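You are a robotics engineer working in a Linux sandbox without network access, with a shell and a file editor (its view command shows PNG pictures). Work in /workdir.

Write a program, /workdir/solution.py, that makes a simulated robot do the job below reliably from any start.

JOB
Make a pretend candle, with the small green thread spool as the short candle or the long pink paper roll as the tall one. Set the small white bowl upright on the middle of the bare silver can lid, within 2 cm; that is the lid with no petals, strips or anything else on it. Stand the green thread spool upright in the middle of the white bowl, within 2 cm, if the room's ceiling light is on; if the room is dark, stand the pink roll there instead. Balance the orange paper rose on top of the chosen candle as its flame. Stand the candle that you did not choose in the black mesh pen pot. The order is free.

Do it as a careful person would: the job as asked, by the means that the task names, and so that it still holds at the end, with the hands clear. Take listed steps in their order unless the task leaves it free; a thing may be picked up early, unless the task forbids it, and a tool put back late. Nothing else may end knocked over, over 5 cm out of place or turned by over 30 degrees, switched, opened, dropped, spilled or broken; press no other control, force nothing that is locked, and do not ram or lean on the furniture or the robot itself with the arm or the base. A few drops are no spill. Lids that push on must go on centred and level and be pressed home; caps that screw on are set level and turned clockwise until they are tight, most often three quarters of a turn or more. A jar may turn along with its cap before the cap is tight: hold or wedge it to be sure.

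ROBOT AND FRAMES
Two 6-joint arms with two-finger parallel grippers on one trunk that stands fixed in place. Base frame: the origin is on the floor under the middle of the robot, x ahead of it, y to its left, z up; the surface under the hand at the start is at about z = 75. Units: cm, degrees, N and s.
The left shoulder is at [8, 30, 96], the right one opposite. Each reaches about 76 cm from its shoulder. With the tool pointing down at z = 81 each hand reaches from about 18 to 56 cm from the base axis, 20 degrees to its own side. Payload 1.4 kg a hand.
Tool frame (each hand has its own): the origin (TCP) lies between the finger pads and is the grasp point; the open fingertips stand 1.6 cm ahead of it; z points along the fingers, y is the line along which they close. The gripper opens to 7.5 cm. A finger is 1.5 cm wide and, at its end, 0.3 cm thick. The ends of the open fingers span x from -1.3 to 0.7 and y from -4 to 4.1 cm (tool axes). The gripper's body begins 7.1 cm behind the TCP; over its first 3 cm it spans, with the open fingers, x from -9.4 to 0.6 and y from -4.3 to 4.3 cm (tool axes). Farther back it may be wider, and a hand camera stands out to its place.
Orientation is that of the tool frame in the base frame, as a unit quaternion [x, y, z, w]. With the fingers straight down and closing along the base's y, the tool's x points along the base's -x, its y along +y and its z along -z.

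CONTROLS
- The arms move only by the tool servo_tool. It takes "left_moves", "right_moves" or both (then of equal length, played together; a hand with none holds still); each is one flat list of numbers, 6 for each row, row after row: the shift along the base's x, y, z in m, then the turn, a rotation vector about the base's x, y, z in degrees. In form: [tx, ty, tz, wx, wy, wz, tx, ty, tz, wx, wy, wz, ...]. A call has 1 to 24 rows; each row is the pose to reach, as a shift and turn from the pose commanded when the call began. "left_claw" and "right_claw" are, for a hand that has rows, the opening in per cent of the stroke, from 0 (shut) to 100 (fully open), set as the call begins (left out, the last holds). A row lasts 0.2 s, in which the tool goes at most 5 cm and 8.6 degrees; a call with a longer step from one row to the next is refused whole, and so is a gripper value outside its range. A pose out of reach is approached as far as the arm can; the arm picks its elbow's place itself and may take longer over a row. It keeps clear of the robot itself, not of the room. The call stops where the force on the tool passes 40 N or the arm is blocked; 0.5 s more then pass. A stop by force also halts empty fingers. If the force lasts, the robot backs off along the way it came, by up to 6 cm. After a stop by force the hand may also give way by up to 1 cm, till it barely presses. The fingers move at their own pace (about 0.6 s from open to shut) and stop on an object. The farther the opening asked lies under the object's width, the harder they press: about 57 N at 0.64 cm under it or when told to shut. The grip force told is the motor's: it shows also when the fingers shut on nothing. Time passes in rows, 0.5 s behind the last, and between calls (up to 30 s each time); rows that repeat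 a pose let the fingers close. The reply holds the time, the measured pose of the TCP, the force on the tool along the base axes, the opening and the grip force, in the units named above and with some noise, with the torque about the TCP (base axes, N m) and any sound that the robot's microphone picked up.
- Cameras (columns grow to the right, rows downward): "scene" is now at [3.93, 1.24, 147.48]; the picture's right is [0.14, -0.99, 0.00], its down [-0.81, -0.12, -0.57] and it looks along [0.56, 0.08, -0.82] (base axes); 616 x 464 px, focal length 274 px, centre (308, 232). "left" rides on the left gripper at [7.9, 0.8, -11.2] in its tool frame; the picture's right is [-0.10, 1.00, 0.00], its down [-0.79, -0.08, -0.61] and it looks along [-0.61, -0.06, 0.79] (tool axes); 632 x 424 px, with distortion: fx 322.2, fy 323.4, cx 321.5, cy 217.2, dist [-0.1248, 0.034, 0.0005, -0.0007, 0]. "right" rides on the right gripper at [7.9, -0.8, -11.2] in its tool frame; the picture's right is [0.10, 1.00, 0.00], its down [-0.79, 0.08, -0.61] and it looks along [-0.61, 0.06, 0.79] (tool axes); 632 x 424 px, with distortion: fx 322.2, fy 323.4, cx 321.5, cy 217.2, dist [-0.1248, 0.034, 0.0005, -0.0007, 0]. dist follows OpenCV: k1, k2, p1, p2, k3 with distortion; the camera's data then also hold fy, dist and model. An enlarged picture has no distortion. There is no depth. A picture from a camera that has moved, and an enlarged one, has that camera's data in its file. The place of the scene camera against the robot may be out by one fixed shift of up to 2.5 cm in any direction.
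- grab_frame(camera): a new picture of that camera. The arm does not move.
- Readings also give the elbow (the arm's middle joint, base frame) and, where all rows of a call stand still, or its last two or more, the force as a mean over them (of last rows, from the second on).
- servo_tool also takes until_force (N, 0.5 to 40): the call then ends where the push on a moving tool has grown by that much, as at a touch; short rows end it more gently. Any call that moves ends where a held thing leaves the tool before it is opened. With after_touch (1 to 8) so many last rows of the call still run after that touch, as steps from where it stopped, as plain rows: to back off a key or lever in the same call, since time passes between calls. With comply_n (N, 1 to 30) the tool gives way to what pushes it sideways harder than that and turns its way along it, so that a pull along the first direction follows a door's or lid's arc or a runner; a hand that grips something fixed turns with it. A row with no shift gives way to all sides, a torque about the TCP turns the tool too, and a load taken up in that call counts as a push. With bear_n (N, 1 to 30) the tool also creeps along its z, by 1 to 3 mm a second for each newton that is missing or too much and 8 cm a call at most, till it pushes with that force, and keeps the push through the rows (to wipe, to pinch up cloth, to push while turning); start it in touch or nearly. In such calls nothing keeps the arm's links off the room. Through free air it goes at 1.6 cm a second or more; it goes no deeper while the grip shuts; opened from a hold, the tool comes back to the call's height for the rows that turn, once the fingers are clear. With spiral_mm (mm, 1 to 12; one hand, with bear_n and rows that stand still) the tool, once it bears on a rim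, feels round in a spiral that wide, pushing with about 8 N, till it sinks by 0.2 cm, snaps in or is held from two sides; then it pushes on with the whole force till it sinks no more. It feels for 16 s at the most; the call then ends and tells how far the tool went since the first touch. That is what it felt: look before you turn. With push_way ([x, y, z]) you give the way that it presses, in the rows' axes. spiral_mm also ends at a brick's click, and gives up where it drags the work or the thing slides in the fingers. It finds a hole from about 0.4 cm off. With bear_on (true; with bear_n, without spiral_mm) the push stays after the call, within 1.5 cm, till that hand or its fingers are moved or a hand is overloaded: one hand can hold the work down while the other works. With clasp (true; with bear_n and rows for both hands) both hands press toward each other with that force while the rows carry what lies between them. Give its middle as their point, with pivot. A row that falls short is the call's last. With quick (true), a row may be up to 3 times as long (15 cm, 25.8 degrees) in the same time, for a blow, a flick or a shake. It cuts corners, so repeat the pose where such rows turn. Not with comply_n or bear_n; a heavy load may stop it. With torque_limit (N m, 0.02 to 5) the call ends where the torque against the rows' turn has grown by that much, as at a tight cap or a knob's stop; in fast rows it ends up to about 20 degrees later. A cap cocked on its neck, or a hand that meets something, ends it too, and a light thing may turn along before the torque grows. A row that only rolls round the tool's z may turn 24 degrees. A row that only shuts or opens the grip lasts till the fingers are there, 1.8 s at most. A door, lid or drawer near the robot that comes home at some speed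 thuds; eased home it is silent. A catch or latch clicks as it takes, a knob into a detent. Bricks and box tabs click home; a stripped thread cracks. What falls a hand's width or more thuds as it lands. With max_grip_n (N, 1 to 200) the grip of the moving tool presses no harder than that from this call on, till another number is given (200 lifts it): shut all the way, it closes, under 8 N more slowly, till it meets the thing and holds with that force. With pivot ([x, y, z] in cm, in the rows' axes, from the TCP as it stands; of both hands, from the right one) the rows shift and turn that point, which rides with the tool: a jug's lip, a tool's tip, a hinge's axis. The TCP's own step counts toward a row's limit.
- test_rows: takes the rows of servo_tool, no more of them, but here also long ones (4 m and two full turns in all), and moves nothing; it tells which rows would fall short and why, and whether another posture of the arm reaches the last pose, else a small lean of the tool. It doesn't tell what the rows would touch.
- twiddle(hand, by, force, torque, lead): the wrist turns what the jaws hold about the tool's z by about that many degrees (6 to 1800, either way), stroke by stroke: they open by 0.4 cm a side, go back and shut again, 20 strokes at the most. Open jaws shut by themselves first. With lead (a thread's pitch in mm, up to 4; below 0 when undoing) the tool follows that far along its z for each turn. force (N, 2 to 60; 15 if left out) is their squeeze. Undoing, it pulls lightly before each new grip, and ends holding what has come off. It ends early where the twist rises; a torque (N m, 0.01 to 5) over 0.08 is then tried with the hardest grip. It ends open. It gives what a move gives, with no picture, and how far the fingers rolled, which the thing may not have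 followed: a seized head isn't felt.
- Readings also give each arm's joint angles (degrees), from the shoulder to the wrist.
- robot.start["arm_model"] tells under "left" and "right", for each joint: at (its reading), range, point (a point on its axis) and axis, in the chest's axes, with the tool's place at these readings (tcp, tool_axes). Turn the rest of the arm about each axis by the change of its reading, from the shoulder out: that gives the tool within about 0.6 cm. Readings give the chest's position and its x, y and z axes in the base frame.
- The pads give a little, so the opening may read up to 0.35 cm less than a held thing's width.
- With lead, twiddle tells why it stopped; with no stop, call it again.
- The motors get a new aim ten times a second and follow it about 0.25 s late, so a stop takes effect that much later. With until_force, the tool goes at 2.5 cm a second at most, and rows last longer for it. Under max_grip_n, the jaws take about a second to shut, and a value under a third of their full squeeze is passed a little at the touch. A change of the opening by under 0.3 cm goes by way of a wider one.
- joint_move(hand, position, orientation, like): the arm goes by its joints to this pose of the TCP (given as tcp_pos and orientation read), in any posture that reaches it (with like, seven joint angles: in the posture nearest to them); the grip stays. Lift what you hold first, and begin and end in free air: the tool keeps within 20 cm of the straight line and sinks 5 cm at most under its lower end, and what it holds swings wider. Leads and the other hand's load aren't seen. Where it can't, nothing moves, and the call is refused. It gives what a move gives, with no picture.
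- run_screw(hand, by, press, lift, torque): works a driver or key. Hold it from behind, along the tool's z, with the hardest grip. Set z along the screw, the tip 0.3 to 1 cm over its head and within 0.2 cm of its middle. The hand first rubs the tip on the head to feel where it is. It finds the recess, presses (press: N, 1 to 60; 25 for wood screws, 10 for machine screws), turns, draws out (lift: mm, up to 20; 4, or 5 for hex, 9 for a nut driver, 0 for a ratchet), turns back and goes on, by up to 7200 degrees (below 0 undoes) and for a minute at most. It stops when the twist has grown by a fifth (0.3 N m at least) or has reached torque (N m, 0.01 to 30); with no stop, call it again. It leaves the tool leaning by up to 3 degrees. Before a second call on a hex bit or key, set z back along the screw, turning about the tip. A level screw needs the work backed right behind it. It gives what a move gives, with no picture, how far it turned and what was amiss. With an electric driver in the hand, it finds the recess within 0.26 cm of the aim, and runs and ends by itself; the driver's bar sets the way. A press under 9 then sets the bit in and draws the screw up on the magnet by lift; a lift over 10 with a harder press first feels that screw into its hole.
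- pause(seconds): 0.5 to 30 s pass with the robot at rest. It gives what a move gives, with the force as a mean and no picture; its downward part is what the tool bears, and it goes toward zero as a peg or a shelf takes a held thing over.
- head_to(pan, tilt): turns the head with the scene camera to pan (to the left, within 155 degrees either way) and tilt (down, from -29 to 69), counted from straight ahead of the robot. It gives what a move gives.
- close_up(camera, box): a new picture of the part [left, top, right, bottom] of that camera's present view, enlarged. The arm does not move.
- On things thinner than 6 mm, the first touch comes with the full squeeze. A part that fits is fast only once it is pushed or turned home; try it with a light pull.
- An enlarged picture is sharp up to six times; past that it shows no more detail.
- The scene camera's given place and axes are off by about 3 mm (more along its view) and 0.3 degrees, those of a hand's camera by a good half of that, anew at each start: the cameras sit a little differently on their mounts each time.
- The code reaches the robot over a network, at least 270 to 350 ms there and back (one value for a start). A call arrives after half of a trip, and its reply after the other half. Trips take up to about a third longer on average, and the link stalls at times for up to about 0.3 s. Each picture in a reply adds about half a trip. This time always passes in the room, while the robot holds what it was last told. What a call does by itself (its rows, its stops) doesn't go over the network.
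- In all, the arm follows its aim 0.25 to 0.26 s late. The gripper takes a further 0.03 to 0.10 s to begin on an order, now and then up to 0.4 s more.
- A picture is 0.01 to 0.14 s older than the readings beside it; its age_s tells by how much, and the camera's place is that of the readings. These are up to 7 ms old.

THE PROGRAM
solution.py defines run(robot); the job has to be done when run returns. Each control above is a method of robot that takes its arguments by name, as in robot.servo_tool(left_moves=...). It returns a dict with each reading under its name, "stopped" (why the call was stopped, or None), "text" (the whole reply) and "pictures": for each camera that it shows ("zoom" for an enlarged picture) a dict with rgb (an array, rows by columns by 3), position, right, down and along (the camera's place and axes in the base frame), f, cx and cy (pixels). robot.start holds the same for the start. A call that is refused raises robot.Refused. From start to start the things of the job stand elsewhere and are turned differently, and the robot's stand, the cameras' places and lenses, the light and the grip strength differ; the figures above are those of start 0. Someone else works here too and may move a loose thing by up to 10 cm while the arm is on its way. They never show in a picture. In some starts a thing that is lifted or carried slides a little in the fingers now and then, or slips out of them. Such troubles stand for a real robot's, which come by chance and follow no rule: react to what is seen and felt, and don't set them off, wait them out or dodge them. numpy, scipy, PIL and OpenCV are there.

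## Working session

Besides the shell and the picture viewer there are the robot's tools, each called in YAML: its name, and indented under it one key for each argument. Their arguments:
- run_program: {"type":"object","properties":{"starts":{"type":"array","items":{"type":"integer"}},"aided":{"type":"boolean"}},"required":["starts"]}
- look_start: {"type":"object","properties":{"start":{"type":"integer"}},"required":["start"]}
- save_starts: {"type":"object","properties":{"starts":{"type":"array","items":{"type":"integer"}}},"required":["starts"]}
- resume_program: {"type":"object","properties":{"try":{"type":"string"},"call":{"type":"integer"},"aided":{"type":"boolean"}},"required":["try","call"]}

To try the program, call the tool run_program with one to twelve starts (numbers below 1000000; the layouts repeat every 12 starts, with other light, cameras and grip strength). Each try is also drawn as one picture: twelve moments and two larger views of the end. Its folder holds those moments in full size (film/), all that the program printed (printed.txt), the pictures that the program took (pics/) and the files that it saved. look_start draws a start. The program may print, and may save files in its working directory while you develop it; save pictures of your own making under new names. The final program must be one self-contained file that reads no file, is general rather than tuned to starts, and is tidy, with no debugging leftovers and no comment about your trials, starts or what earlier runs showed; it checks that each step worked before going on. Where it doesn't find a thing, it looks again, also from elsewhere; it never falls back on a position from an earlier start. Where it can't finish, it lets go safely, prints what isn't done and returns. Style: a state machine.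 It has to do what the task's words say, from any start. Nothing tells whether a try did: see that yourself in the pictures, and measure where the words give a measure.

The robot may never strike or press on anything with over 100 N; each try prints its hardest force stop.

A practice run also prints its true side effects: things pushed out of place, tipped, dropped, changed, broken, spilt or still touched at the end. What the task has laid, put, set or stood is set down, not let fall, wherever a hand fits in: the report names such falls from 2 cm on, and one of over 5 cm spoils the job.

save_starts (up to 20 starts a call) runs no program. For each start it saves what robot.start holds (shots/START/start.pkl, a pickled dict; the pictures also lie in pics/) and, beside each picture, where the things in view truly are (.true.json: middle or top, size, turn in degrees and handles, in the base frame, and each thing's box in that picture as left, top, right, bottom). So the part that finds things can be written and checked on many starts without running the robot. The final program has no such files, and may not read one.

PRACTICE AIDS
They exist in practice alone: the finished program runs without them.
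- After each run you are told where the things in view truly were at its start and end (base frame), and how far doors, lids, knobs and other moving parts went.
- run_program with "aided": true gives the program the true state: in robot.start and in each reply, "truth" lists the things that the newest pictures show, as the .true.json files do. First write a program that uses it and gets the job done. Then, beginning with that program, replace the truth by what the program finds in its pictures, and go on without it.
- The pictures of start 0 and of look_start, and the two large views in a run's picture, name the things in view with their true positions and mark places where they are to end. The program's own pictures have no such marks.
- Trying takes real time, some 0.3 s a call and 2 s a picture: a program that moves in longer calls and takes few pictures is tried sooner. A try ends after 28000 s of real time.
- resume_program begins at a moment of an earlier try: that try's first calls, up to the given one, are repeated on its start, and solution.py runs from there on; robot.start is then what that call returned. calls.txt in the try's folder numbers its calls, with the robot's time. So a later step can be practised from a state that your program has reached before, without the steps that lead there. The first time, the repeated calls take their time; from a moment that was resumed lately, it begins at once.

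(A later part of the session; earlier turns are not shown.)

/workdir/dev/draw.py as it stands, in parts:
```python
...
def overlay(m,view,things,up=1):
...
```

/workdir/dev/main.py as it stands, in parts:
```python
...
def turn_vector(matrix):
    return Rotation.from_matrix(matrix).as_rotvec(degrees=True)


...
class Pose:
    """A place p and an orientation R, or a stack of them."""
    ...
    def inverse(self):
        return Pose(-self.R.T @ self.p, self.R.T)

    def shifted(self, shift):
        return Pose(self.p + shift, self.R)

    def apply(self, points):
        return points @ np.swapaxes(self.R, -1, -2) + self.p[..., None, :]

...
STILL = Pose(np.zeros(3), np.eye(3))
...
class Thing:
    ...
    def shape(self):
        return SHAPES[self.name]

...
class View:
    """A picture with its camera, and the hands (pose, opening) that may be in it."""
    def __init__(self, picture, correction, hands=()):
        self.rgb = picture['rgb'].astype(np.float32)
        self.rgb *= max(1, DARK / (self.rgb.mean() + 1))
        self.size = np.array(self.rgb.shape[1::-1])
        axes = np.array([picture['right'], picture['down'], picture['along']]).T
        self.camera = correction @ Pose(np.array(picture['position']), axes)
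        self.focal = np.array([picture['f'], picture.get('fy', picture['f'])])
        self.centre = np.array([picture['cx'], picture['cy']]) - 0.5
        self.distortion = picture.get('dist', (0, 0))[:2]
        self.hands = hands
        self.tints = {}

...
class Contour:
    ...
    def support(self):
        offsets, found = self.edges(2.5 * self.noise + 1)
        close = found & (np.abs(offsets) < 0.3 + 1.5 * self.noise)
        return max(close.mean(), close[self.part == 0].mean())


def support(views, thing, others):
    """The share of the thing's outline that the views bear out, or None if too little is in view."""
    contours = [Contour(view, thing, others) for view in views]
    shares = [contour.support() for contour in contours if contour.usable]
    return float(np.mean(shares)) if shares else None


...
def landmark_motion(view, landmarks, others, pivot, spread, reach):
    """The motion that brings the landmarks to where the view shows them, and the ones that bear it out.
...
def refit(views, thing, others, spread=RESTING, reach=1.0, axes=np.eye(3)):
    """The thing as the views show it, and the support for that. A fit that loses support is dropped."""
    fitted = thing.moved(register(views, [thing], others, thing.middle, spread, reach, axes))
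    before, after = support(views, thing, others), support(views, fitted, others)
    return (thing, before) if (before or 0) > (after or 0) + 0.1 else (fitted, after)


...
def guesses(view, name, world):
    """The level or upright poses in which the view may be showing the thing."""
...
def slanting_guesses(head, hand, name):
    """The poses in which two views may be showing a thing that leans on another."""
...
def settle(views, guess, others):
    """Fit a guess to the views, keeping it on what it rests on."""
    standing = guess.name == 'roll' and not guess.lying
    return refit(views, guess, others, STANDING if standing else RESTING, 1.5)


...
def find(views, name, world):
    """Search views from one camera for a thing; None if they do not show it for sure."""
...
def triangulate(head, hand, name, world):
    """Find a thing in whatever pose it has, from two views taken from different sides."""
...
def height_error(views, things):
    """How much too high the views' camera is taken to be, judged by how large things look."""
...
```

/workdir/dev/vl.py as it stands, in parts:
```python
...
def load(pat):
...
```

run_program:
  starts: [60104,60117,60130,60143,731215,482906,155557,907340]

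```text
start 60104: the program ran to its end; ended at 306 s after 179 calls; force stops 0; side effects: none; picture: runs/022_start60104/film.png
truly, at the start (base frame, cm): bowl middle [50.6, 22.5, 76.9], turned 2.0 degrees; bare can lid middle [36.3, 2.6, 75.1], turned -80.0 degrees; thread spool middle [41.6, 21.3, 77.1], turned -76.0 degrees; bead bowl top [50.6, 22.5, 75.7], turned 2.0 degrees; paper rose middle [50.9, -11.5, 76.2], turned 70.0 degrees; paper roll middle [32.3, -22.3, 76.1], turned 114.0 degrees; pen pot middle [46.0, -33.0, 79.9], turned 144.0 degrees; water bowl middle [39.0, 51.0, 77.8], turned -90.0 degrees; glue gun middle [72.1, 35.4, 83.8], turned 10.0 degrees; paper sheet middle [67.0, -32.0, 75.1]; sponge middle [57.5, 55.0, 76.6]; battery pack middle [70.0, 35.0, 76.1], turned 10.0 degrees; paper sheet middle [68.3, -14.9, 75.0]; can lid with two petals middle [76.0, -21.9, 79.1], turned -90.0 degrees; paper scrap middle [72.4, 10.0, 79.0]; ruler middle [78.5, -30.4, 79.1], turned -121.0 degrees
truly, at the end (base frame, cm): bowl middle [36.2, 2.6, 77.0], turned -38.0 degrees; bare can lid middle [36.3, 2.6, 75.1], turned -80.0 degrees; thread spool middle [36.5, 2.4, 78.0], turned -86.0 degrees; bead bowl top [36.2, 2.6, 75.9], turned -38.0 degrees; paper rose middle [36.5, 2.5, 81.3], turned 92.0 degrees; paper roll middle [46.3, -32.5, 85.6], turned 98.0 degrees; pen pot middle [46.0, -33.0, 79.9], turned 144.0 degrees; water bowl middle [39.0, 51.0, 77.8], turned -90.0 degrees; sponge middle [57.5, 55.0, 76.6]
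truly, parts that move: hot glue stick slides from 0 (shut) to 44 (open) mm: 0 at the start, 0 to 0 on the way, 0 at the end; glue gun switch slides from 0 (shut) to 12 (open) mm: 0 at the start, 0 to 0 on the way, 0 at the end
The room is lit, so the spool is the candle.
Moving the bowl to the lid with the left hand.
Moving the spool to the bowl with the left hand.
Moving the rose to the spool with the right hand.
Moving the roll to the pot with the right hand.
The candle is made and the spare one stands in the pen pot.

start 60117: the program ran to its end; ended at 1293 s after 746 calls; force stops 0; side effects: orange rose tipped; orange rose was dropped, not set down; picture: runs/022_start60117/film.png
truly, at the start (base frame, cm): bowl middle [46.5, 16.2, 76.9], turned -21.0 degrees; bare can lid middle [35.6, 1.4, 75.1], turned 127.0 degrees; thread spool middle [26.5, 16.8, 77.1], turned -121.0 degrees; bead bowl top [46.5, 16.2, 75.7], turned -21.0 degrees; paper rose middle [49.3, -5.5, 76.2], turned 56.0 degrees; paper roll middle [36.7, -25.6, 76.1], turned -47.0 degrees; pen pot middle [45.1, -43.1, 79.9], turned -116.0 degrees; hot glue stick middle [63.1, 33.8, 88.4], slid to 0.0 (shut 0.0, open 4.4); water bowl middle [39.0, 51.0, 77.8], turned -90.0 degrees; paper sheet middle [67.0, -32.0, 75.1]; glue gun middle [72.1, 35.4, 83.8], turned 10.0 degrees; sponge middle [57.5, 55.0, 76.6]; battery pack middle [70.0, 35.0, 76.1], turned 10.0 degrees; paper sheet middle [68.3, -14.9, 75.0]; can lid with two petals middle [76.0, -21.9, 79.1], turned -90.0 degrees; paper scrap middle [72.4, 10.0, 79.0]
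truly, at the end (base frame, cm): bowl middle [36.0, 2.0, 77.0], turned -39.0 degrees; bare can lid middle [35.7, 1.5, 75.1], turned 127.0 degrees; thread spool middle [36.3, 2.3, 78.0], turned -23.0 degrees; bead bowl top [36.0, 2.0, 75.9], turned -39.0 degrees; paper rose middle [39.0, -4.9, 77.4], turned -55.0 degrees; paper roll middle [46.1, -44.0, 85.6], turned 29.0 degrees; pen pot middle [45.1, -43.1, 79.9], turned -115.0 degrees; water bowl middle [39.0, 51.0, 77.8], turned -90.0 degrees; sponge middle [57.5, 55.0, 76.6]
truly, parts that move: hot glue stick slides from 0 (shut) to 44 (open) mm: 0 at the start, 0 to 0 on the way, 0 at the end; glue gun switch slides from 0 (shut) to 12 (open) mm: 0 at the start, 0 to 0 on the way, 0 at the end; glue gun trigger slides from 0 (shut) to 10 (open) mm: -0 at the start, -0 to -0 on the way, -0 at the end
The room is lit, so the spool is the candle.
Moving the bowl to the lid with the left hand.
Moving the spool to the bowl with the right hand.
Moving the rose to the spool with the right hand.
Trouble while in AIM: the right arm was stopped: stopped in row 1 (right hand): the held thing left the tool; the commanded pose is now the measured one
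Taking a closer look at the rose.
Moving the rose to a free spot with the left hand.
Trouble while in CARRY: the left arm was stopped: stopped in row 9 (left hand): the held thing left the tool; the commanded pose is now the measured one
Taking a closer look at the rose.
Moving the spool to a free spot with the left hand.
Moving the spool to the bowl with the right hand.
Moving the spool to a free spot with the left hand.
Moving the spool to the bowl with the right hand.
Moving the spool to a free spot with the left hand.
Moving the spool to the bowl with the right hand.
Moving the spool to a free spot with the left hand.
Moving the spool to the bowl with the right hand.
Moving the spool to a free spot with the left hand.
Moving the spool to the bowl with the right hand.
Moving the spool to a free spot with the left hand.
Moving the spool to the bowl with the right hand.
Moving the roll to the pot with the right hand.
Not done: the rose is not on or in the spool.

start 60130: the program ran to its end; ended at 347 s after 214 calls; force stops 0; side effects: none; picture: runs/022_start60130/film.png
truly, at the start (base frame, cm): bowl middle [36.3, 23.5, 76.9], turned -96.0 degrees; bare can lid middle [45.6, 6.7, 75.1], turned -64.0 degrees; thread spool middle [28.7, 6.5, 77.1], turned 50.0 degrees; bead bowl top [36.3, 23.5, 75.7], turned -96.0 degrees; paper rose middle [48.3, -12.3, 76.2], turned 180.0 degrees; paper roll middle [32.9, -11.4, 76.1], turned -8.0 degrees; pen pot middle [39.9, -27.2, 79.9], turned -170.0 degrees; water bowl middle [39.0, 56.0, 77.8], turned -90.0 degrees; glue gun switch middle [67.0, 39.5, 90.7], slid to 0.0 (shut 0.0, open 1.2); paper sheet middle [67.0, -27.0, 75.1]; glue gun middle [72.1, 40.4, 83.8], turned 10.0 degrees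; battery pack middle [70.0, 40.0, 76.1], turned 10.0 degrees; sponge middle [57.5, 60.0, 76.6]; paper scrap middle [72.4, 15.0, 79.0]; paper sheet middle [68.3, -9.9, 75.0]; wiping cloth middle [74.9, 20.3, 75.1]
truly, at the end (base frame, cm): bowl middle [46.0, 6.8, 77.0], turned -137.0 degrees; bare can lid middle [45.6, 6.7, 75.1], turned -65.0 degrees; thread spool middle [46.2, 7.1, 78.0], turned 51.0 degrees; bead bowl top [46.0, 6.8, 75.9], turned -137.0 degrees; paper rose middle [46.0, 6.9, 81.3], turned -159.0 degrees; paper roll middle [39.9, -27.1, 85.6], turned 144.0 degrees; pen pot middle [39.9, -27.2, 79.9], turned -170.0 degrees; water bowl middle [39.0, 56.0, 77.8], turned -90.0 degrees; sponge middle [57.5, 60.0, 76.6]
truly, parts that move: glue gun switch slides from 0 (shut) to 12 (open) mm: 0 at the start, 0 to 0 on the way, 0 at the end; hot glue stick slides from 0 (shut) to 44 (open) mm: 0 at the start, 0 to 0 on the way, 0 at the end
The room is lit, so the spool is the candle.
Moving the bowl to the lid with the left hand.
Trouble while in APPROACH: the bowl is not where it was
Taking a closer look at the bowl.
Moving the bowl to the lid with the right hand.
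Moving the spool to the bowl with the right hand.
Moving the rose to the spool with the right hand.
Moving the roll to the pot with the right hand.
The candle is made and the spare one stands in the pen pot.

start 60143: the program ran to its end; ended at 302 s after 187 calls; force stops 0; side effects: none; picture: runs/022_start60143/film.png
truly, at the start (base frame, cm): bowl middle [42.9, 37.6, 76.9], turned 33.0 degrees; bare can lid middle [37.4, 9.7, 75.1], turned -72.0 degrees; thread spool middle [43.5, 21.6, 77.1], turned -53.0 degrees; bead bowl top [42.9, 37.6, 75.7], turned 33.0 degrees; paper rose middle [43.8, -3.6, 76.2], turned 165.0 degrees; paper roll middle [27.0, -7.0, 76.1], turned -87.0 degrees; pen pot middle [38.0, -18.4, 79.9], turned 75.0 degrees; glue gun switch middle [62.0, 44.5, 90.7], slid to 0.0 (shut 0.0, open 1.2); paper sheet middle [62.0, -22.0, 75.1]; glue gun middle [67.1, 45.4, 83.8], turned 10.0 degrees; paper scrap middle [67.4, 20.0, 79.0]; water bowl middle [34.0, 61.0, 77.8], turned -90.0 degrees; wiping cloth middle [69.9, 25.3, 75.1]; paper scrap middle [69.2, 17.5, 79.0]; tassel stand middle [72.2, 16.7, 83.8], turned -90.0 degrees; ruler middle [73.5, -20.4, 79.1], turned -121.0 degrees
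truly, at the end (base frame, cm): bowl middle [37.5, 9.8, 77.0], turned 42.0 degrees; bare can lid middle [37.4, 9.7, 75.1], turned -72.0 degrees; thread spool middle [37.8, 9.7, 78.0], turned -43.0 degrees; bead bowl top [37.5, 9.8, 75.9], turned 42.0 degrees; paper rose middle [37.9, 9.8, 81.3], turned 164.0 degrees; paper roll middle [37.3, -17.8, 85.6], turned -52.0 degrees; pen pot middle [38.0, -18.4, 79.9], turned 75.0 degrees; water bowl middle [34.0, 61.0, 77.8], turned -90.0 degrees; glue gun middle [67.1, 45.4, 83.8], turned 10.0 degrees; sponge middle [52.5, 65.0, 76.6]
truly, parts that move: glue gun switch slides from 0 (shut) to 12 (open) mm: 0 at the start, 0 to 0 on the way, 0 at the end; hot glue stick slides from 0 (shut) to 44 (open) mm: 0 at the start, 0 to 0 on the way, 0 at the end; glue gun trigger slides from 0 (shut) to 10 (open) mm: -0 at the start, -0 to -0 on the way, -0 at the end
The room is lit, so the spool is the candle.
Moving the bowl to the lid with the left hand.
Moving the spool to the bowl with the left hand.
Moving the rose to the spool with the left hand.
Moving the roll to the pot with the right hand.
The candle is made and the spare one stands in the pen pot.

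start 731215: the program ran to its end; ended at 310 s after 189 calls; force stops 0; side effects: none; picture: runs/022_start731215/film.png
truly, at the start (base frame, cm): bowl middle [51.2, 8.4, 76.9], turned 164.0 degrees; bare can lid middle [35.0, -3.2, 75.1], turned 97.0 degrees; thread spool middle [38.9, 10.3, 77.1], turned -50.0 degrees; bead bowl top [51.2, 8.4, 75.7], turned 164.0 degrees; paper rose middle [45.6, -7.3, 76.2], turned -64.0 degrees; paper roll middle [34.6, -23.0, 76.1], turned -162.0 degrees; pen pot middle [44.3, -41.2, 79.9], turned -160.0 degrees; hot glue stick middle [63.1, 33.8, 88.4], slid to 0.0 (shut 0.0, open 4.4); water bowl middle [39.0, 51.0, 77.8], turned -90.0 degrees; paper sheet middle [67.0, -32.0, 75.1]; glue gun middle [72.1, 35.4, 83.8], turned 10.0 degrees; sponge middle [57.5, 55.0, 76.6]; battery pack middle [70.0, 35.0, 76.1], turned 10.0 degrees; paper sheet middle [68.3, -14.9, 75.0]; can lid with two petals middle [76.0, -21.9, 79.1], turned -90.0 degrees; paper scrap middle [72.4, 10.0, 79.0]
truly, at the end (base frame, cm): bowl middle [35.2, -3.2, 77.0], turned 138.0 degrees; bare can lid middle [35.0, -3.2, 75.1], turned 97.0 degrees; thread spool middle [35.5, -3.4, 78.0], turned -60.0 degrees; bead bowl top [35.2, -3.2, 75.9], turned 138.0 degrees; paper rose middle [35.5, -3.5, 81.3], turned -64.0 degrees; paper roll middle [45.0, -41.8, 85.6], turned 0.0 degrees; pen pot middle [44.3, -41.2, 79.9], turned -160.0 degrees; water bowl middle [39.0, 51.0, 77.8], turned -90.0 degrees; hot glue stick middle [63.1, 33.8, 88.4], slid to 0.0 (shut 0.0, open 4.4); sponge middle [57.5, 55.0, 76.6]
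truly, parts that move: hot glue stick slides from 0 (shut) to 44 (open) mm: 0 at the start, 0 to 0 on the way, 0 at the end
The room is lit, so the spool is the candle.
Moving the bowl to the lid with the left hand.
Moving the spool to the bowl with the left hand.
Moving the rose to the spool with the left hand.
Moving the roll to the pot with the right hand.
The candle is made and the spare one stands in the pen pot.

start 482906: the program ran to its end; ended at 356 s after 219 calls; force stops 0; side effects: none; picture: runs/022_start482906/film.png
truly, at the start (base frame, cm): bowl middle [54.5, 8.5, 76.9], turned 9.0 degrees; bare can lid middle [49.1, -4.3, 75.1], turned 26.0 degrees; thread spool middle [44.6, 15.0, 77.1], turned -62.0 degrees; bead bowl top [54.5, 8.5, 75.7], turned 9.0 degrees; paper rose middle [48.5, -19.8, 76.2], turned -83.0 degrees; paper roll middle [32.2, -6.0, 76.1], turned 80.0 degrees; pen pot middle [45.2, -37.1, 79.9], turned 23.0 degrees; water bowl middle [44.0, 51.0, 77.8], turned -90.0 degrees; paper sheet middle [72.0, -32.0, 75.1]; glue gun middle [77.1, 35.4, 83.8], turned 10.0 degrees; sponge middle [62.5, 55.0, 76.6]; battery pack middle [75.0, 35.0, 76.1], turned 10.0 degrees; paper sheet middle [73.3, -14.9, 75.0]; can lid with two petals middle [81.0, -21.9, 79.1], turned -90.0 degrees; paper scrap middle [77.4, 10.0, 79.0]; ruler middle [83.5, -30.4, 79.1], turned -121.0 degrees
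truly, at the end (base frame, cm): bowl middle [49.5, -4.6, 77.0], turned -7.0 degrees; bare can lid middle [49.1, -4.3, 75.1], turned 26.0 degrees; thread spool middle [49.8, -4.8, 78.0], turned -52.0 degrees; bead bowl top [49.5, -4.6, 75.9], turned -7.0 degrees; paper rose middle [50.1, -4.5, 81.3], turned -67.0 degrees; paper roll middle [45.0, -36.6, 85.6], turned 81.0 degrees; pen pot middle [45.2, -37.1, 79.9], turned 23.0 degrees; water bowl middle [44.0, 51.0, 77.8], turned -90.0 degrees
truly, parts that move: hot glue stick slides from 0 (shut) to 44 (open) mm: 0 at the start, 0 to 0 on the way, 0 at the end; glue gun switch slides from 0 (shut) to 12 (open) mm: 0 at the start, 0 to 0 on the way, 0 at the end
The room is lit, so the spool is the candle.
Moving the bowl to the lid with the left hand.
Moving the spool to the bowl with the left hand.
Moving the rose to the spool with the right hand.
Trouble while in APPROACH: the rose is not where it was
Taking a closer look at the rose.
Moving the rose to the spool with the right hand.
Moving the roll to the pot with the right hand.
The candle is made and the spare one stands in the pen pot.

start 155557: the program ran to its end; ended at 297 s after 187 calls; force stops 0; side effects: none; picture: runs/022_start155557/film.png
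truly, at the start (base frame, cm): bowl middle [48.0, 34.3, 76.9], turned 71.0 degrees; bare can lid middle [50.0, 6.0, 75.1], turned 91.0 degrees; thread spool middle [45.7, 24.2, 77.1], turned -104.0 degrees; bead bowl top [48.0, 34.3, 75.7], turned 71.0 degrees; paper rose middle [50.7, -13.0, 76.2], turned 54.0 degrees; paper roll middle [34.5, -5.4, 76.1], turned 102.0 degrees; pen pot middle [45.5, -30.2, 79.9], turned -42.0 degrees; water bowl middle [39.0, 56.0, 77.8], turned -90.0 degrees; paper sheet middle [67.0, -27.0, 75.1]; glue gun middle [72.1, 40.4, 83.8], turned 10.0 degrees; battery pack middle [70.0, 40.0, 76.1], turned 10.0 degrees; sponge middle [57.5, 60.0, 76.6]; paper scrap middle [72.4, 15.0, 79.0]; paper sheet middle [68.3, -9.9, 75.0]; wiping cloth middle [74.9, 20.3, 75.1]; can lid with two petals middle [76.0, -16.9, 79.1], turned -90.0 degrees
truly, at the end (base frame, cm): bowl middle [50.5, 5.9, 77.0], turned -5.0 degrees; bare can lid middle [50.0, 6.0, 75.1], turned 91.0 degrees; thread spool middle [50.8, 6.0, 78.0], turned -125.0 degrees; bead bowl top [50.5, 5.9, 75.9], turned -5.0 degrees; paper rose middle [51.1, 6.1, 81.3], turned 31.0 degrees; paper roll middle [45.1, -29.5, 85.6], turned 5.0 degrees; pen pot middle [45.5, -30.2, 79.9], turned -42.0 degrees; water bowl middle [39.0, 56.0, 77.8], turned -90.0 degrees; sponge middle [57.5, 60.0, 76.6]
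truly, parts that move: hot glue stick slides from 0 (shut) to 44 (open) mm: 0 at the start, 0 to 0 on the way, 0 at the end; glue gun switch slides from 0 (shut) to 12 (open) mm: 0 at the start, 0 to 0 on the way, 0 at the end
The room is lit, so the spool is the candle.
Moving the bowl to the lid with the left hand.
Moving the spool to the bowl with the left hand.
Moving the rose to the spool with the right hand.
Moving the roll to the pot with the right hand.
The candle is made and the spare one stands in the pen pot.

start 907340: the program ran to its end; ended at 321 s after 188 calls; force stops 0; side effects: none; picture: runs/022_start907340/film.png
truly, at the start (base frame, cm): bowl middle [50.6, 22.5, 76.9], turned 2.0 degrees; bare can lid middle [36.3, 2.6, 75.1], turned -80.0 degrees; thread spool middle [41.6, 21.3, 77.1], turned -76.0 degrees; bead bowl top [50.6, 22.5, 75.7], turned 2.0 degrees; paper rose middle [50.9, -11.5, 76.2], turned 70.0 degrees; paper roll middle [32.3, -22.3, 76.1], turned 114.0 degrees; pen pot middle [46.0, -33.0, 79.9], turned 144.0 degrees; hot glue stick middle [63.1, 33.8, 88.4], slid to 0.0 (shut 0.0, open 4.4); water bowl middle [39.0, 51.0, 77.8], turned -90.0 degrees; paper sheet middle [67.0, -32.0, 75.1]; glue gun middle [72.1, 35.4, 83.8], turned 10.0 degrees; battery pack middle [70.0, 35.0, 76.1], turned 10.0 degrees; sponge middle [57.5, 55.0, 76.6]; paper sheet middle [68.3, -14.9, 75.0]; can lid with two petals middle [76.0, -21.9, 79.1], turned -90.0 degrees; paper scrap middle [72.4, 10.0, 79.0]
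truly, at the end (base frame, cm): bowl middle [37.0, 2.3, 77.0], turned -38.0 degrees; bare can lid middle [36.3, 2.6, 75.1], turned -80.0 degrees; thread spool middle [37.2, 2.1, 78.0], turned -107.0 degrees; bead bowl top [37.0, 2.3, 75.9], turned -38.0 degrees; paper rose middle [37.3, 2.1, 81.3], turned 91.0 degrees; paper roll middle [46.2, -32.9, 85.6], turned 124.0 degrees; pen pot middle [46.0, -33.0, 79.9], turned 144.0 degrees; water bowl middle [39.0, 51.0, 77.8], turned -90.0 degrees; hot glue stick middle [63.1, 33.8, 88.4], slid to 0.0 (shut 0.0, open 4.4); sponge middle [57.5, 55.0, 76.6]
truly, parts that move: hot glue stick slides from 0 (shut) to 44 (open) mm: 0 at the start, 0 to 0 on the way, 0 at the end; glue gun switch slides from 0 (shut) to 12 (open) mm: 0 at the start, 0 to 0 on the way, 0 at the end
The room is lit, so the spool is the candle.
Moving the bowl to the lid with the left hand.
Moving the spool to the bowl with the left hand.
Moving the rose to the spool with the right hand.
Moving the roll to the pot with the right hand.
The candle is made and the spare one stands in the pen pot.
```

View /workdir/runs/022_start60117/film.png

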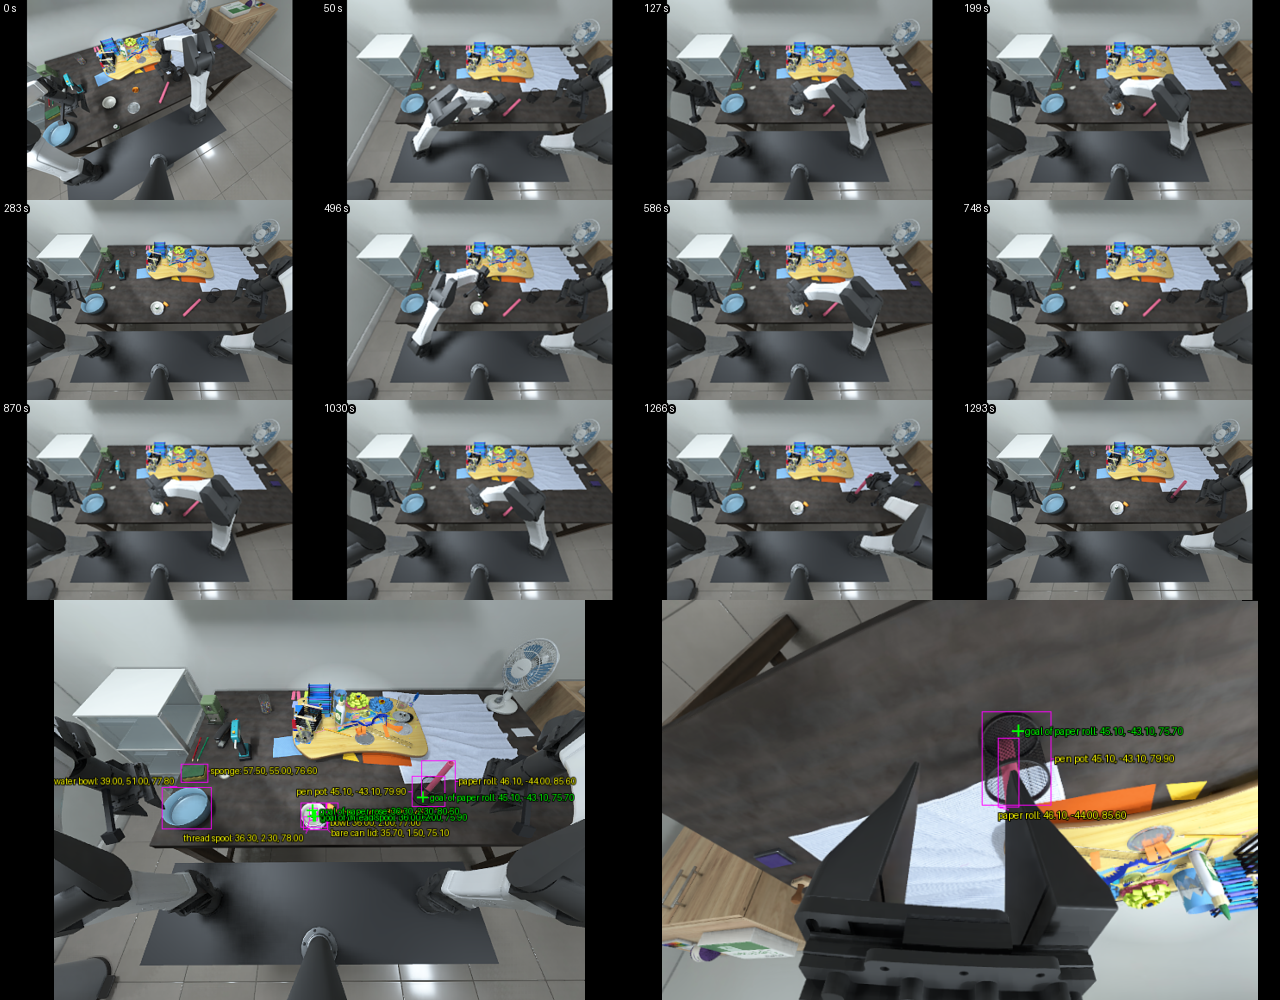

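```bash
cd /workdir; ls runs/022_start60117/pics | grep png | sed -n 25,100p | tr '\n' ' '; sed -n 85,190p runs/022_start60117/calls.txt | grep -v servo_tool | tr '\n' ';'; cat dev/mont.py
```

```text
106_scene.png 107_zoom.png 108_zoom.png 109_zoom.png 117_zoom.png 118_right.png 122_right.png 130_right.png 136_right.png 148_scene.png 149_zoom.png 150_zoom.png 151_zoom.png 152_zoom.png 153_zoom.png 159_right.png 167_zoom.png 168_left.png 172_left.png 181_left.png 190_scene.png 191_zoom.png 192_zoom.png 193_zoom.png 194_zoom.png 195_zoom.png 200_left.png 208_zoom.png 209_left.png 211_left.png 218_left.png 222_left.png 224_left.png 236_left.png 242_scene.png 243_zoom.png 244_zoom.png 245_zoom.png 249_zoom.png 250_right.png 254_right.png 261_right.png 264_right.png 269_right.png 280_right.png 287_scene.png 288_zoom.png 289_zoom.png 290_zoom.png 295_zoom.png 296_left.png 301_left.png 308_left.png 312_left.png 315_left.png 329_left.png 336_scene.png 337_zoom.png 338_zoom.png 339_zoom.png 346_zoom.png 347_right.png 350_right.png 357_right.png 360_right.png 364_right.png 376_right.png 382_scene.png 383_zoom.png 384_zoom.png 385_zoom.png 389_zoom.png 390_left.png 392_left.png 400_left.png 404_left.png 85 145.6 s head_to;86 145.9 s grab_frame;87 146.4 s close_up;88 147.0 s close_up;89 147.5 s close_up;95 168.4 s close_up;96 169.1 s grab_frame;100 174.5 s grab_frame;107 184.9 s grab_frame;112 192.6 s grab_frame;121 211.0 s head_to;122 211.3 s grab_frame;123 211.8 s close_up;124 212.2 s close_up;125 214.6 s close_up;126 215.2 s close_up;127 215.7 s close_up;132 225.8 s grab_frame;139 247.9 s close_up;140 248.6 s grab_frame;143 253.0 s grab_frame;151 264.9 s grab_frame;158 282.3 s head_to;159 282.6 s grab_frame;160 283.2 s close_up;161 283.6 s close_up;162 289.9 s close_up;163 290.5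 s close_up;164 291.1 s close_up;168 300.5 s grab_frame;175 323.3 s close_up;176 324.1 s grab_frame;178 327.9 s grab_frame;184 337.8 s grab_frame;188 345.3 s grab_frame;190 347.9 s grab_frame;import sys
from PIL import Image, ImageDraw
# usage: mont.py out cols width files...
out,cols,w=sys.argv[1],int(sys.argv[2]),int(sys.argv[3]); fs=sys.argv[4:]
h=int(w*0.75)
W=Image.new('RGB',(w*cols,h*((len(fs)+cols-1)//cols)))
for k,f in enumerate(fs):
    im=Image.open(f).convert('RGB'); s=min(w/im.width,h/im.height); im=im.resize((int(im.width*s),int(im.height*s)),Image.LANCZOS)
    ImageDraw.Draw(im).text((3,3),'/'.join(f.split('/')[-3:]).replace('/pics','')[-34:],fill=(255,255,0))
    W.paste(im,(w*(k%cols),h*(k//cols)))
W.save(out)
```

```bash
cd /workdir/runs/022_start60117/pics && python3 /workdir/dev/mont.py /tmp/m.png 3 520 130_right.png 136_right.png 153_zoom.png 159_right.png 172_left.png 181_left.png 195_zoom.png 200_left.png 224_left.png
```

```text
(no output)
```

View /tmp/m.png

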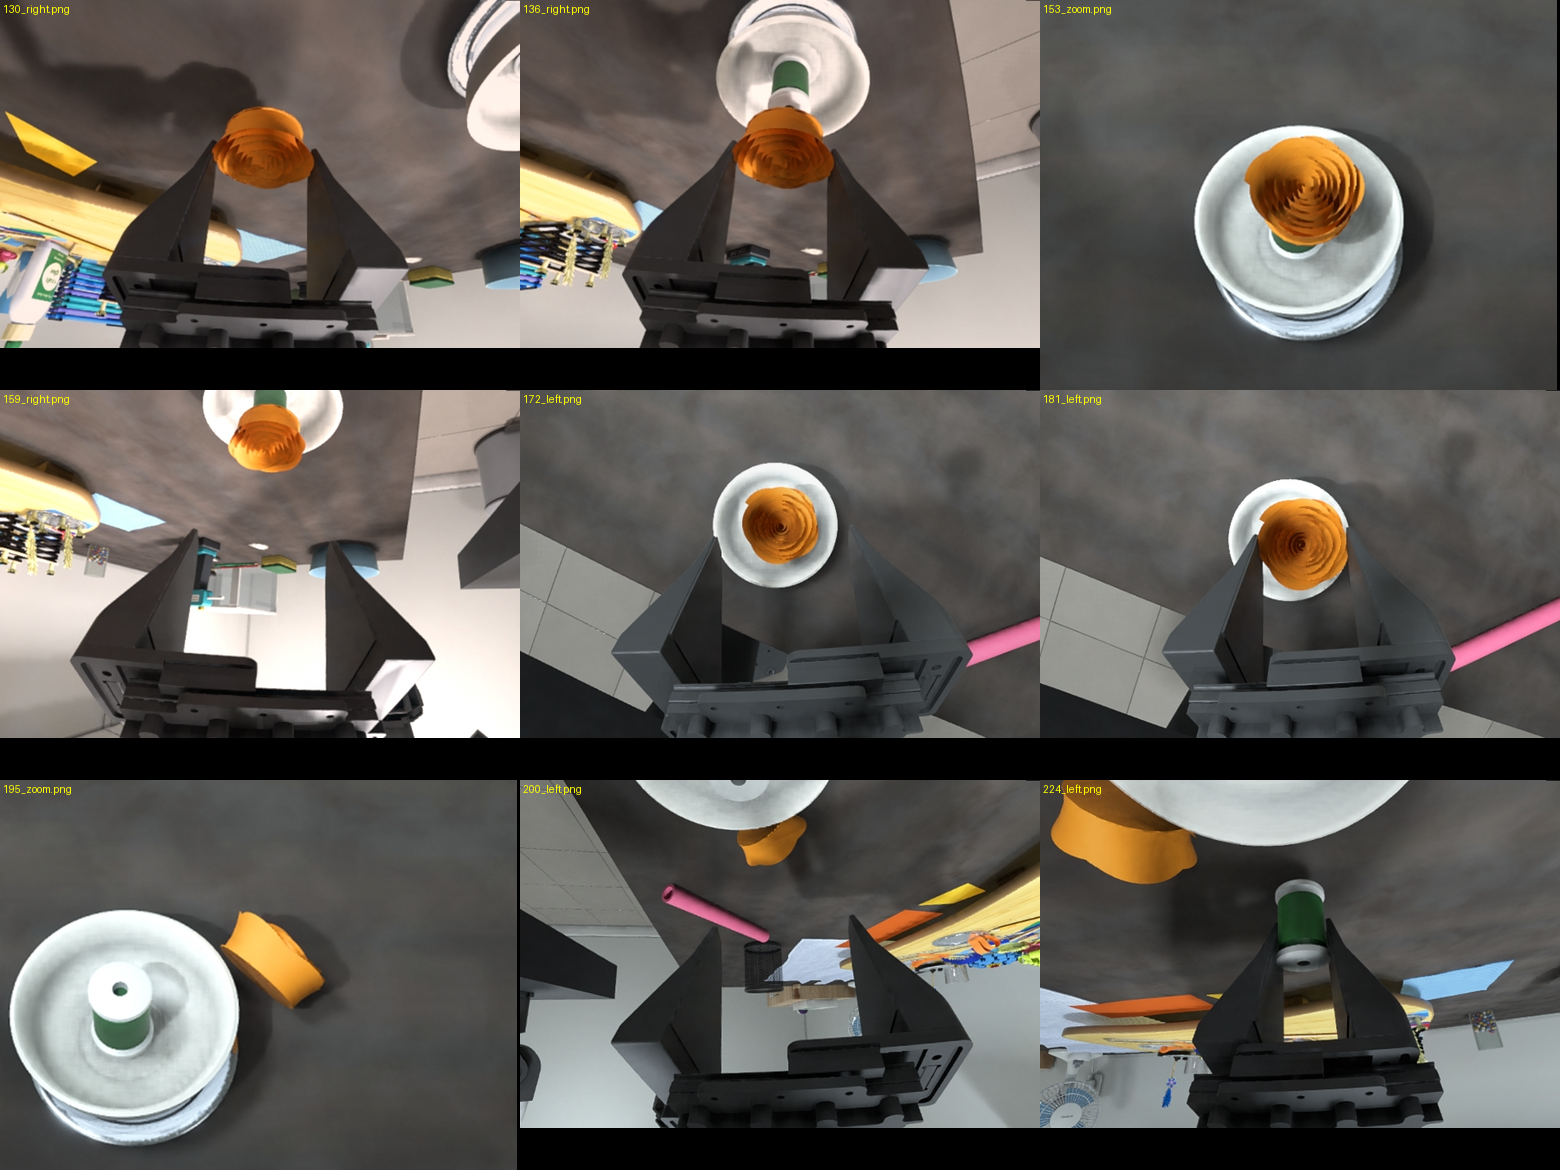

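```bash
cd /workdir/dev && cat > t_replay.py <<'EOF'
import json,sys,numpy as np,cv2
import main as m, draw
np.set_printoptions(suppress=True,precision=2,linewidth=200)
D='/workdir/runs/022_start60117/pics/'
def pic(n):
    d=json.load(open(D+n+'.json')); d['rgb']=cv2.imread(D+n+'.png')[...,::-1]; return d
def hand(d,side):
    s=1 if side=='left' else -1
    Rc=np.array([[-.1*s,1,0],[-.79,-.08*s,-.61],[-.61,-.06*s,.79]]).T
    R=np.array([d['right'],d['down'],d['along']]).T@np.linalg.inv(Rc); R=m.Rotation.from_matrix(R).as_matrix()
    return m.Pose(np.array(d['position'])-R@[7.9,.8*s,-11.2],R)
import glob,os
Z=sorted(os.path.basename(f)[:-4] for f in glob.glob(D+'*_zoom.png'))
V=[m.View(pic(n),m.STILL) for n in Z[:2]]; W={}
for n in('bowl','roll'): W[n]=m.find(V,n,W)
H=m.STILL.shifted(-m.height_error(V,list(W.values()))*m.UP); print('head',H.p)
V=[m.View(pic(n),H) for n in Z[:2]]; W={}
for n in('pot','bowl','lid','rose','spool','roll'): W[n]=m.find(V,n,W)
def survey(names):
    V=[m.View(pic(n),H) for n in names]
    for n in('pot','bowl','lid','rose','spool','roll'):
        t=m.find(V,n,W)
        if t: W[n]=t
        elif n=='rose': W.pop(n,None)
    print({n:(t.foot,round(t.tilt)) for n,t in W.items() if n in('bowl','spool','rose')})
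survey(['107_zoom','108_zoom','109_zoom'])
ims=[]
for names,z,h in((['149_zoom','150_zoom'],'153_zoom','159_right'),(['191_zoom','192_zoom'],'195_zoom','200_left')):
    W.pop('rose',None); survey(names); W.pop('rose',None)
    d=pic(h); P=hand(d,h.split('_')[1]); v=m.View(d,m.STILL,[(P,7.5)])
    mo,b=m.landmark_motion(v,[t for t in W.values() if t.shape.outlines],list(W.values()),P.p,(1.5,1.5,.6,2,2,2),5)
    print('borne',[t.name for t in b],mo.apply(P.p[None])-P.p,m.turn_vector(mo.R))
    v=m.View(d,mo.inverse(),[(mo.inverse()@P,7.5)]); head=m.View(pic(z),H); o=list(W.values())
    for g in m.guesses(head,'rose',W):
        t,s=m.settle([head,v],g,o); print(' level',t.middle,t.axis,s,m.support([head],t,o),m.support([v],t,o))
    for g in m.slanting_guesses(head,v,'rose'):
        t,s=m.refit([head,v],g,o,m.LOOSE,1.0); print(' slant',t.middle,t.axis,round(t.tilt),round(s,2),round(t.bottom,1))
    t=m.triangulate(head,v,'rose',W); print('->',t and (t.middle,t.axis))
    ims+=[cv2.resize(draw.overlay(m,x,o+[t]*bool(t)),(632,474)) for x in(head,v)]
cv2.imwrite('/tmp/m.png',np.vstack([np.hstack(ims[:2]),np.hstack(ims[2:])])[...,::-1])
EOF
python3 t_replay.py
```

```text
head [0.   0.   0.77]
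{'bowl': (array([36.71,  1.99, 75.15]), 0), 'rose': (array([50.11, -5.17, 75.  ]), 0), 'spool': (array([36.98,  2.16, 75.85]), 0)}
{'bowl': (array([36.71,  1.99, 75.15]), 0), 'spool': (array([36.98,  2.16, 75.85]), 0), 'rose': (array([36.66,  1.55, 80.15]), 0)}
borne [] [[0. 0. 0.]] [0. 0. 0.]
 level [36.66  1.57 81.35] [0. 0. 1.] 0.5543478260869565 1.0 0.10869565217391304
 slant [35.58  1.64 83.01] [ 0.01 -0.09  1.  ] 5 0.85 81.6
 slant [35.64  1.62 83.01] [ 0.2  -0.07  0.98] 12 0.88 81.4
 slant [35.65  1.58 83.06] [0.23 0.   0.97] 13 0.82 81.4
 slant [35.6   1.54 83.32] [0.2  0.18 0.96] 15 0.76 81.5
 slant [35.53  1.52 83.59] [0.06 0.33 0.94] 19 0.75 81.7
 slant [35.57  1.59 83.13] [-0.16  0.11  0.98] 11 0.8 81.5
 slant [35.58  1.61 83.11] [-0.19  0.04  0.98] 11 0.8 81.5
 slant [35.62  1.66 83.02] [-0.16 -0.08  0.98] 10 0.81 81.4
 slant [35.72  2.   82.89] [ 0.2  -0.87  0.45] 63 0.67 80.2
 slant [35.52  2.05 82.71] [ 0.61 -0.66  0.45] 63 0.75 80.0
 slant [35.43  1.59 83.25] [ 0.65 -0.08  0.75] 41 0.61 80.8
 slant [35.24  1.16 83.05] [0.51 0.72 0.48] 61 0.68 80.4
 slant [35.48  1.42 83.58] [-0.05  0.83  0.56] 56 0.66 80.9
 slant [35.93  1.53 83.04] [-0.66  0.57  0.49] 61 0.68 80.4
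 slant [35.71  1.62 83.4 ] [-0.81 -0.34  0.47] 62 0.7 80.7
 slant [35.61  1.61 83.59] [-0.64 -0.58  0.51] 59 0.75 80.9
-> (array([35.64,  1.62, 83.01]), array([ 0.2 , -0.07,  0.98]))
{'bowl': (array([36.71,  1.99, 75.15]), 0), 'spool': (array([37.09,  2.15, 75.85]), 0), 'rose': (array([39.66, -4.07, 75.  ]), 0)}
borne ['bowl', 'roll'] [[-1.36 -1.11  0.3 ]] [-0.31  0.25  2.41]
 level [40.11 -4.65 76.2 ] [0. 0. 1.] 0.5108695652173914 0.5 0.5217391304347826
 slant [40.24 -4.91 77.41] [-0.06 -0.33  0.94] 19 0.51 75.5
 slant [40.16 -4.91 77.42] [ 0.5  -0.06  0.86] 30 0.78 75.2
 slant [40.08 -4.83 77.34] [0.49 0.07 0.87] 29 0.74 75.1
 slant [39.89 -4.53 77.26] [0.4  0.27 0.88] 29 0.72 75.1
 slant [39.47 -3.86 77.29] [0.13 0.59 0.8 ] 37 0.73 74.9
 slant [39.72 -4.2  77.06] [-0.27  0.44  0.86] 31 0.62 74.8
 slant [39.44 -3.66 77.64] [-0.57  0.11  0.81] 36 0.63 75.3
 slant [40.32 -5.01 77.64] [-0.25 -0.21  0.94] 19 0.53 75.7
 slant [40.19 -4.78 77.43] [ 0.27 -0.85  0.46] 63 0.7 74.8
 slant [39.99 -4.69 77.42] [ 0.61 -0.64  0.47] 62 1.0 74.8
 slant [39.89 -4.72 77.22] [0.75 0.04 0.66] 48 0.55 74.6
 slant [39.49 -3.72 77.45] [0.37 0.62 0.69] 47 0.7 74.9
 slant [39.34 -3.78 77.46] [0.1  0.84 0.53] 58 0.77 74.8
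 slant [39.92 -4.5  77.02] [-0.58  0.6   0.56] 56 0.72 74.4
 slant [39.31 -3.89 77.68] [-0.84  0.1   0.54] 58 0.71 75.0
 slant [39.35 -4.31 77.58] [-0.51 -0.77  0.37] 68 0.54 74.9
-> (array([39.99, -4.69, 77.42]), array([ 0.61, -0.64,  0.47]))
```

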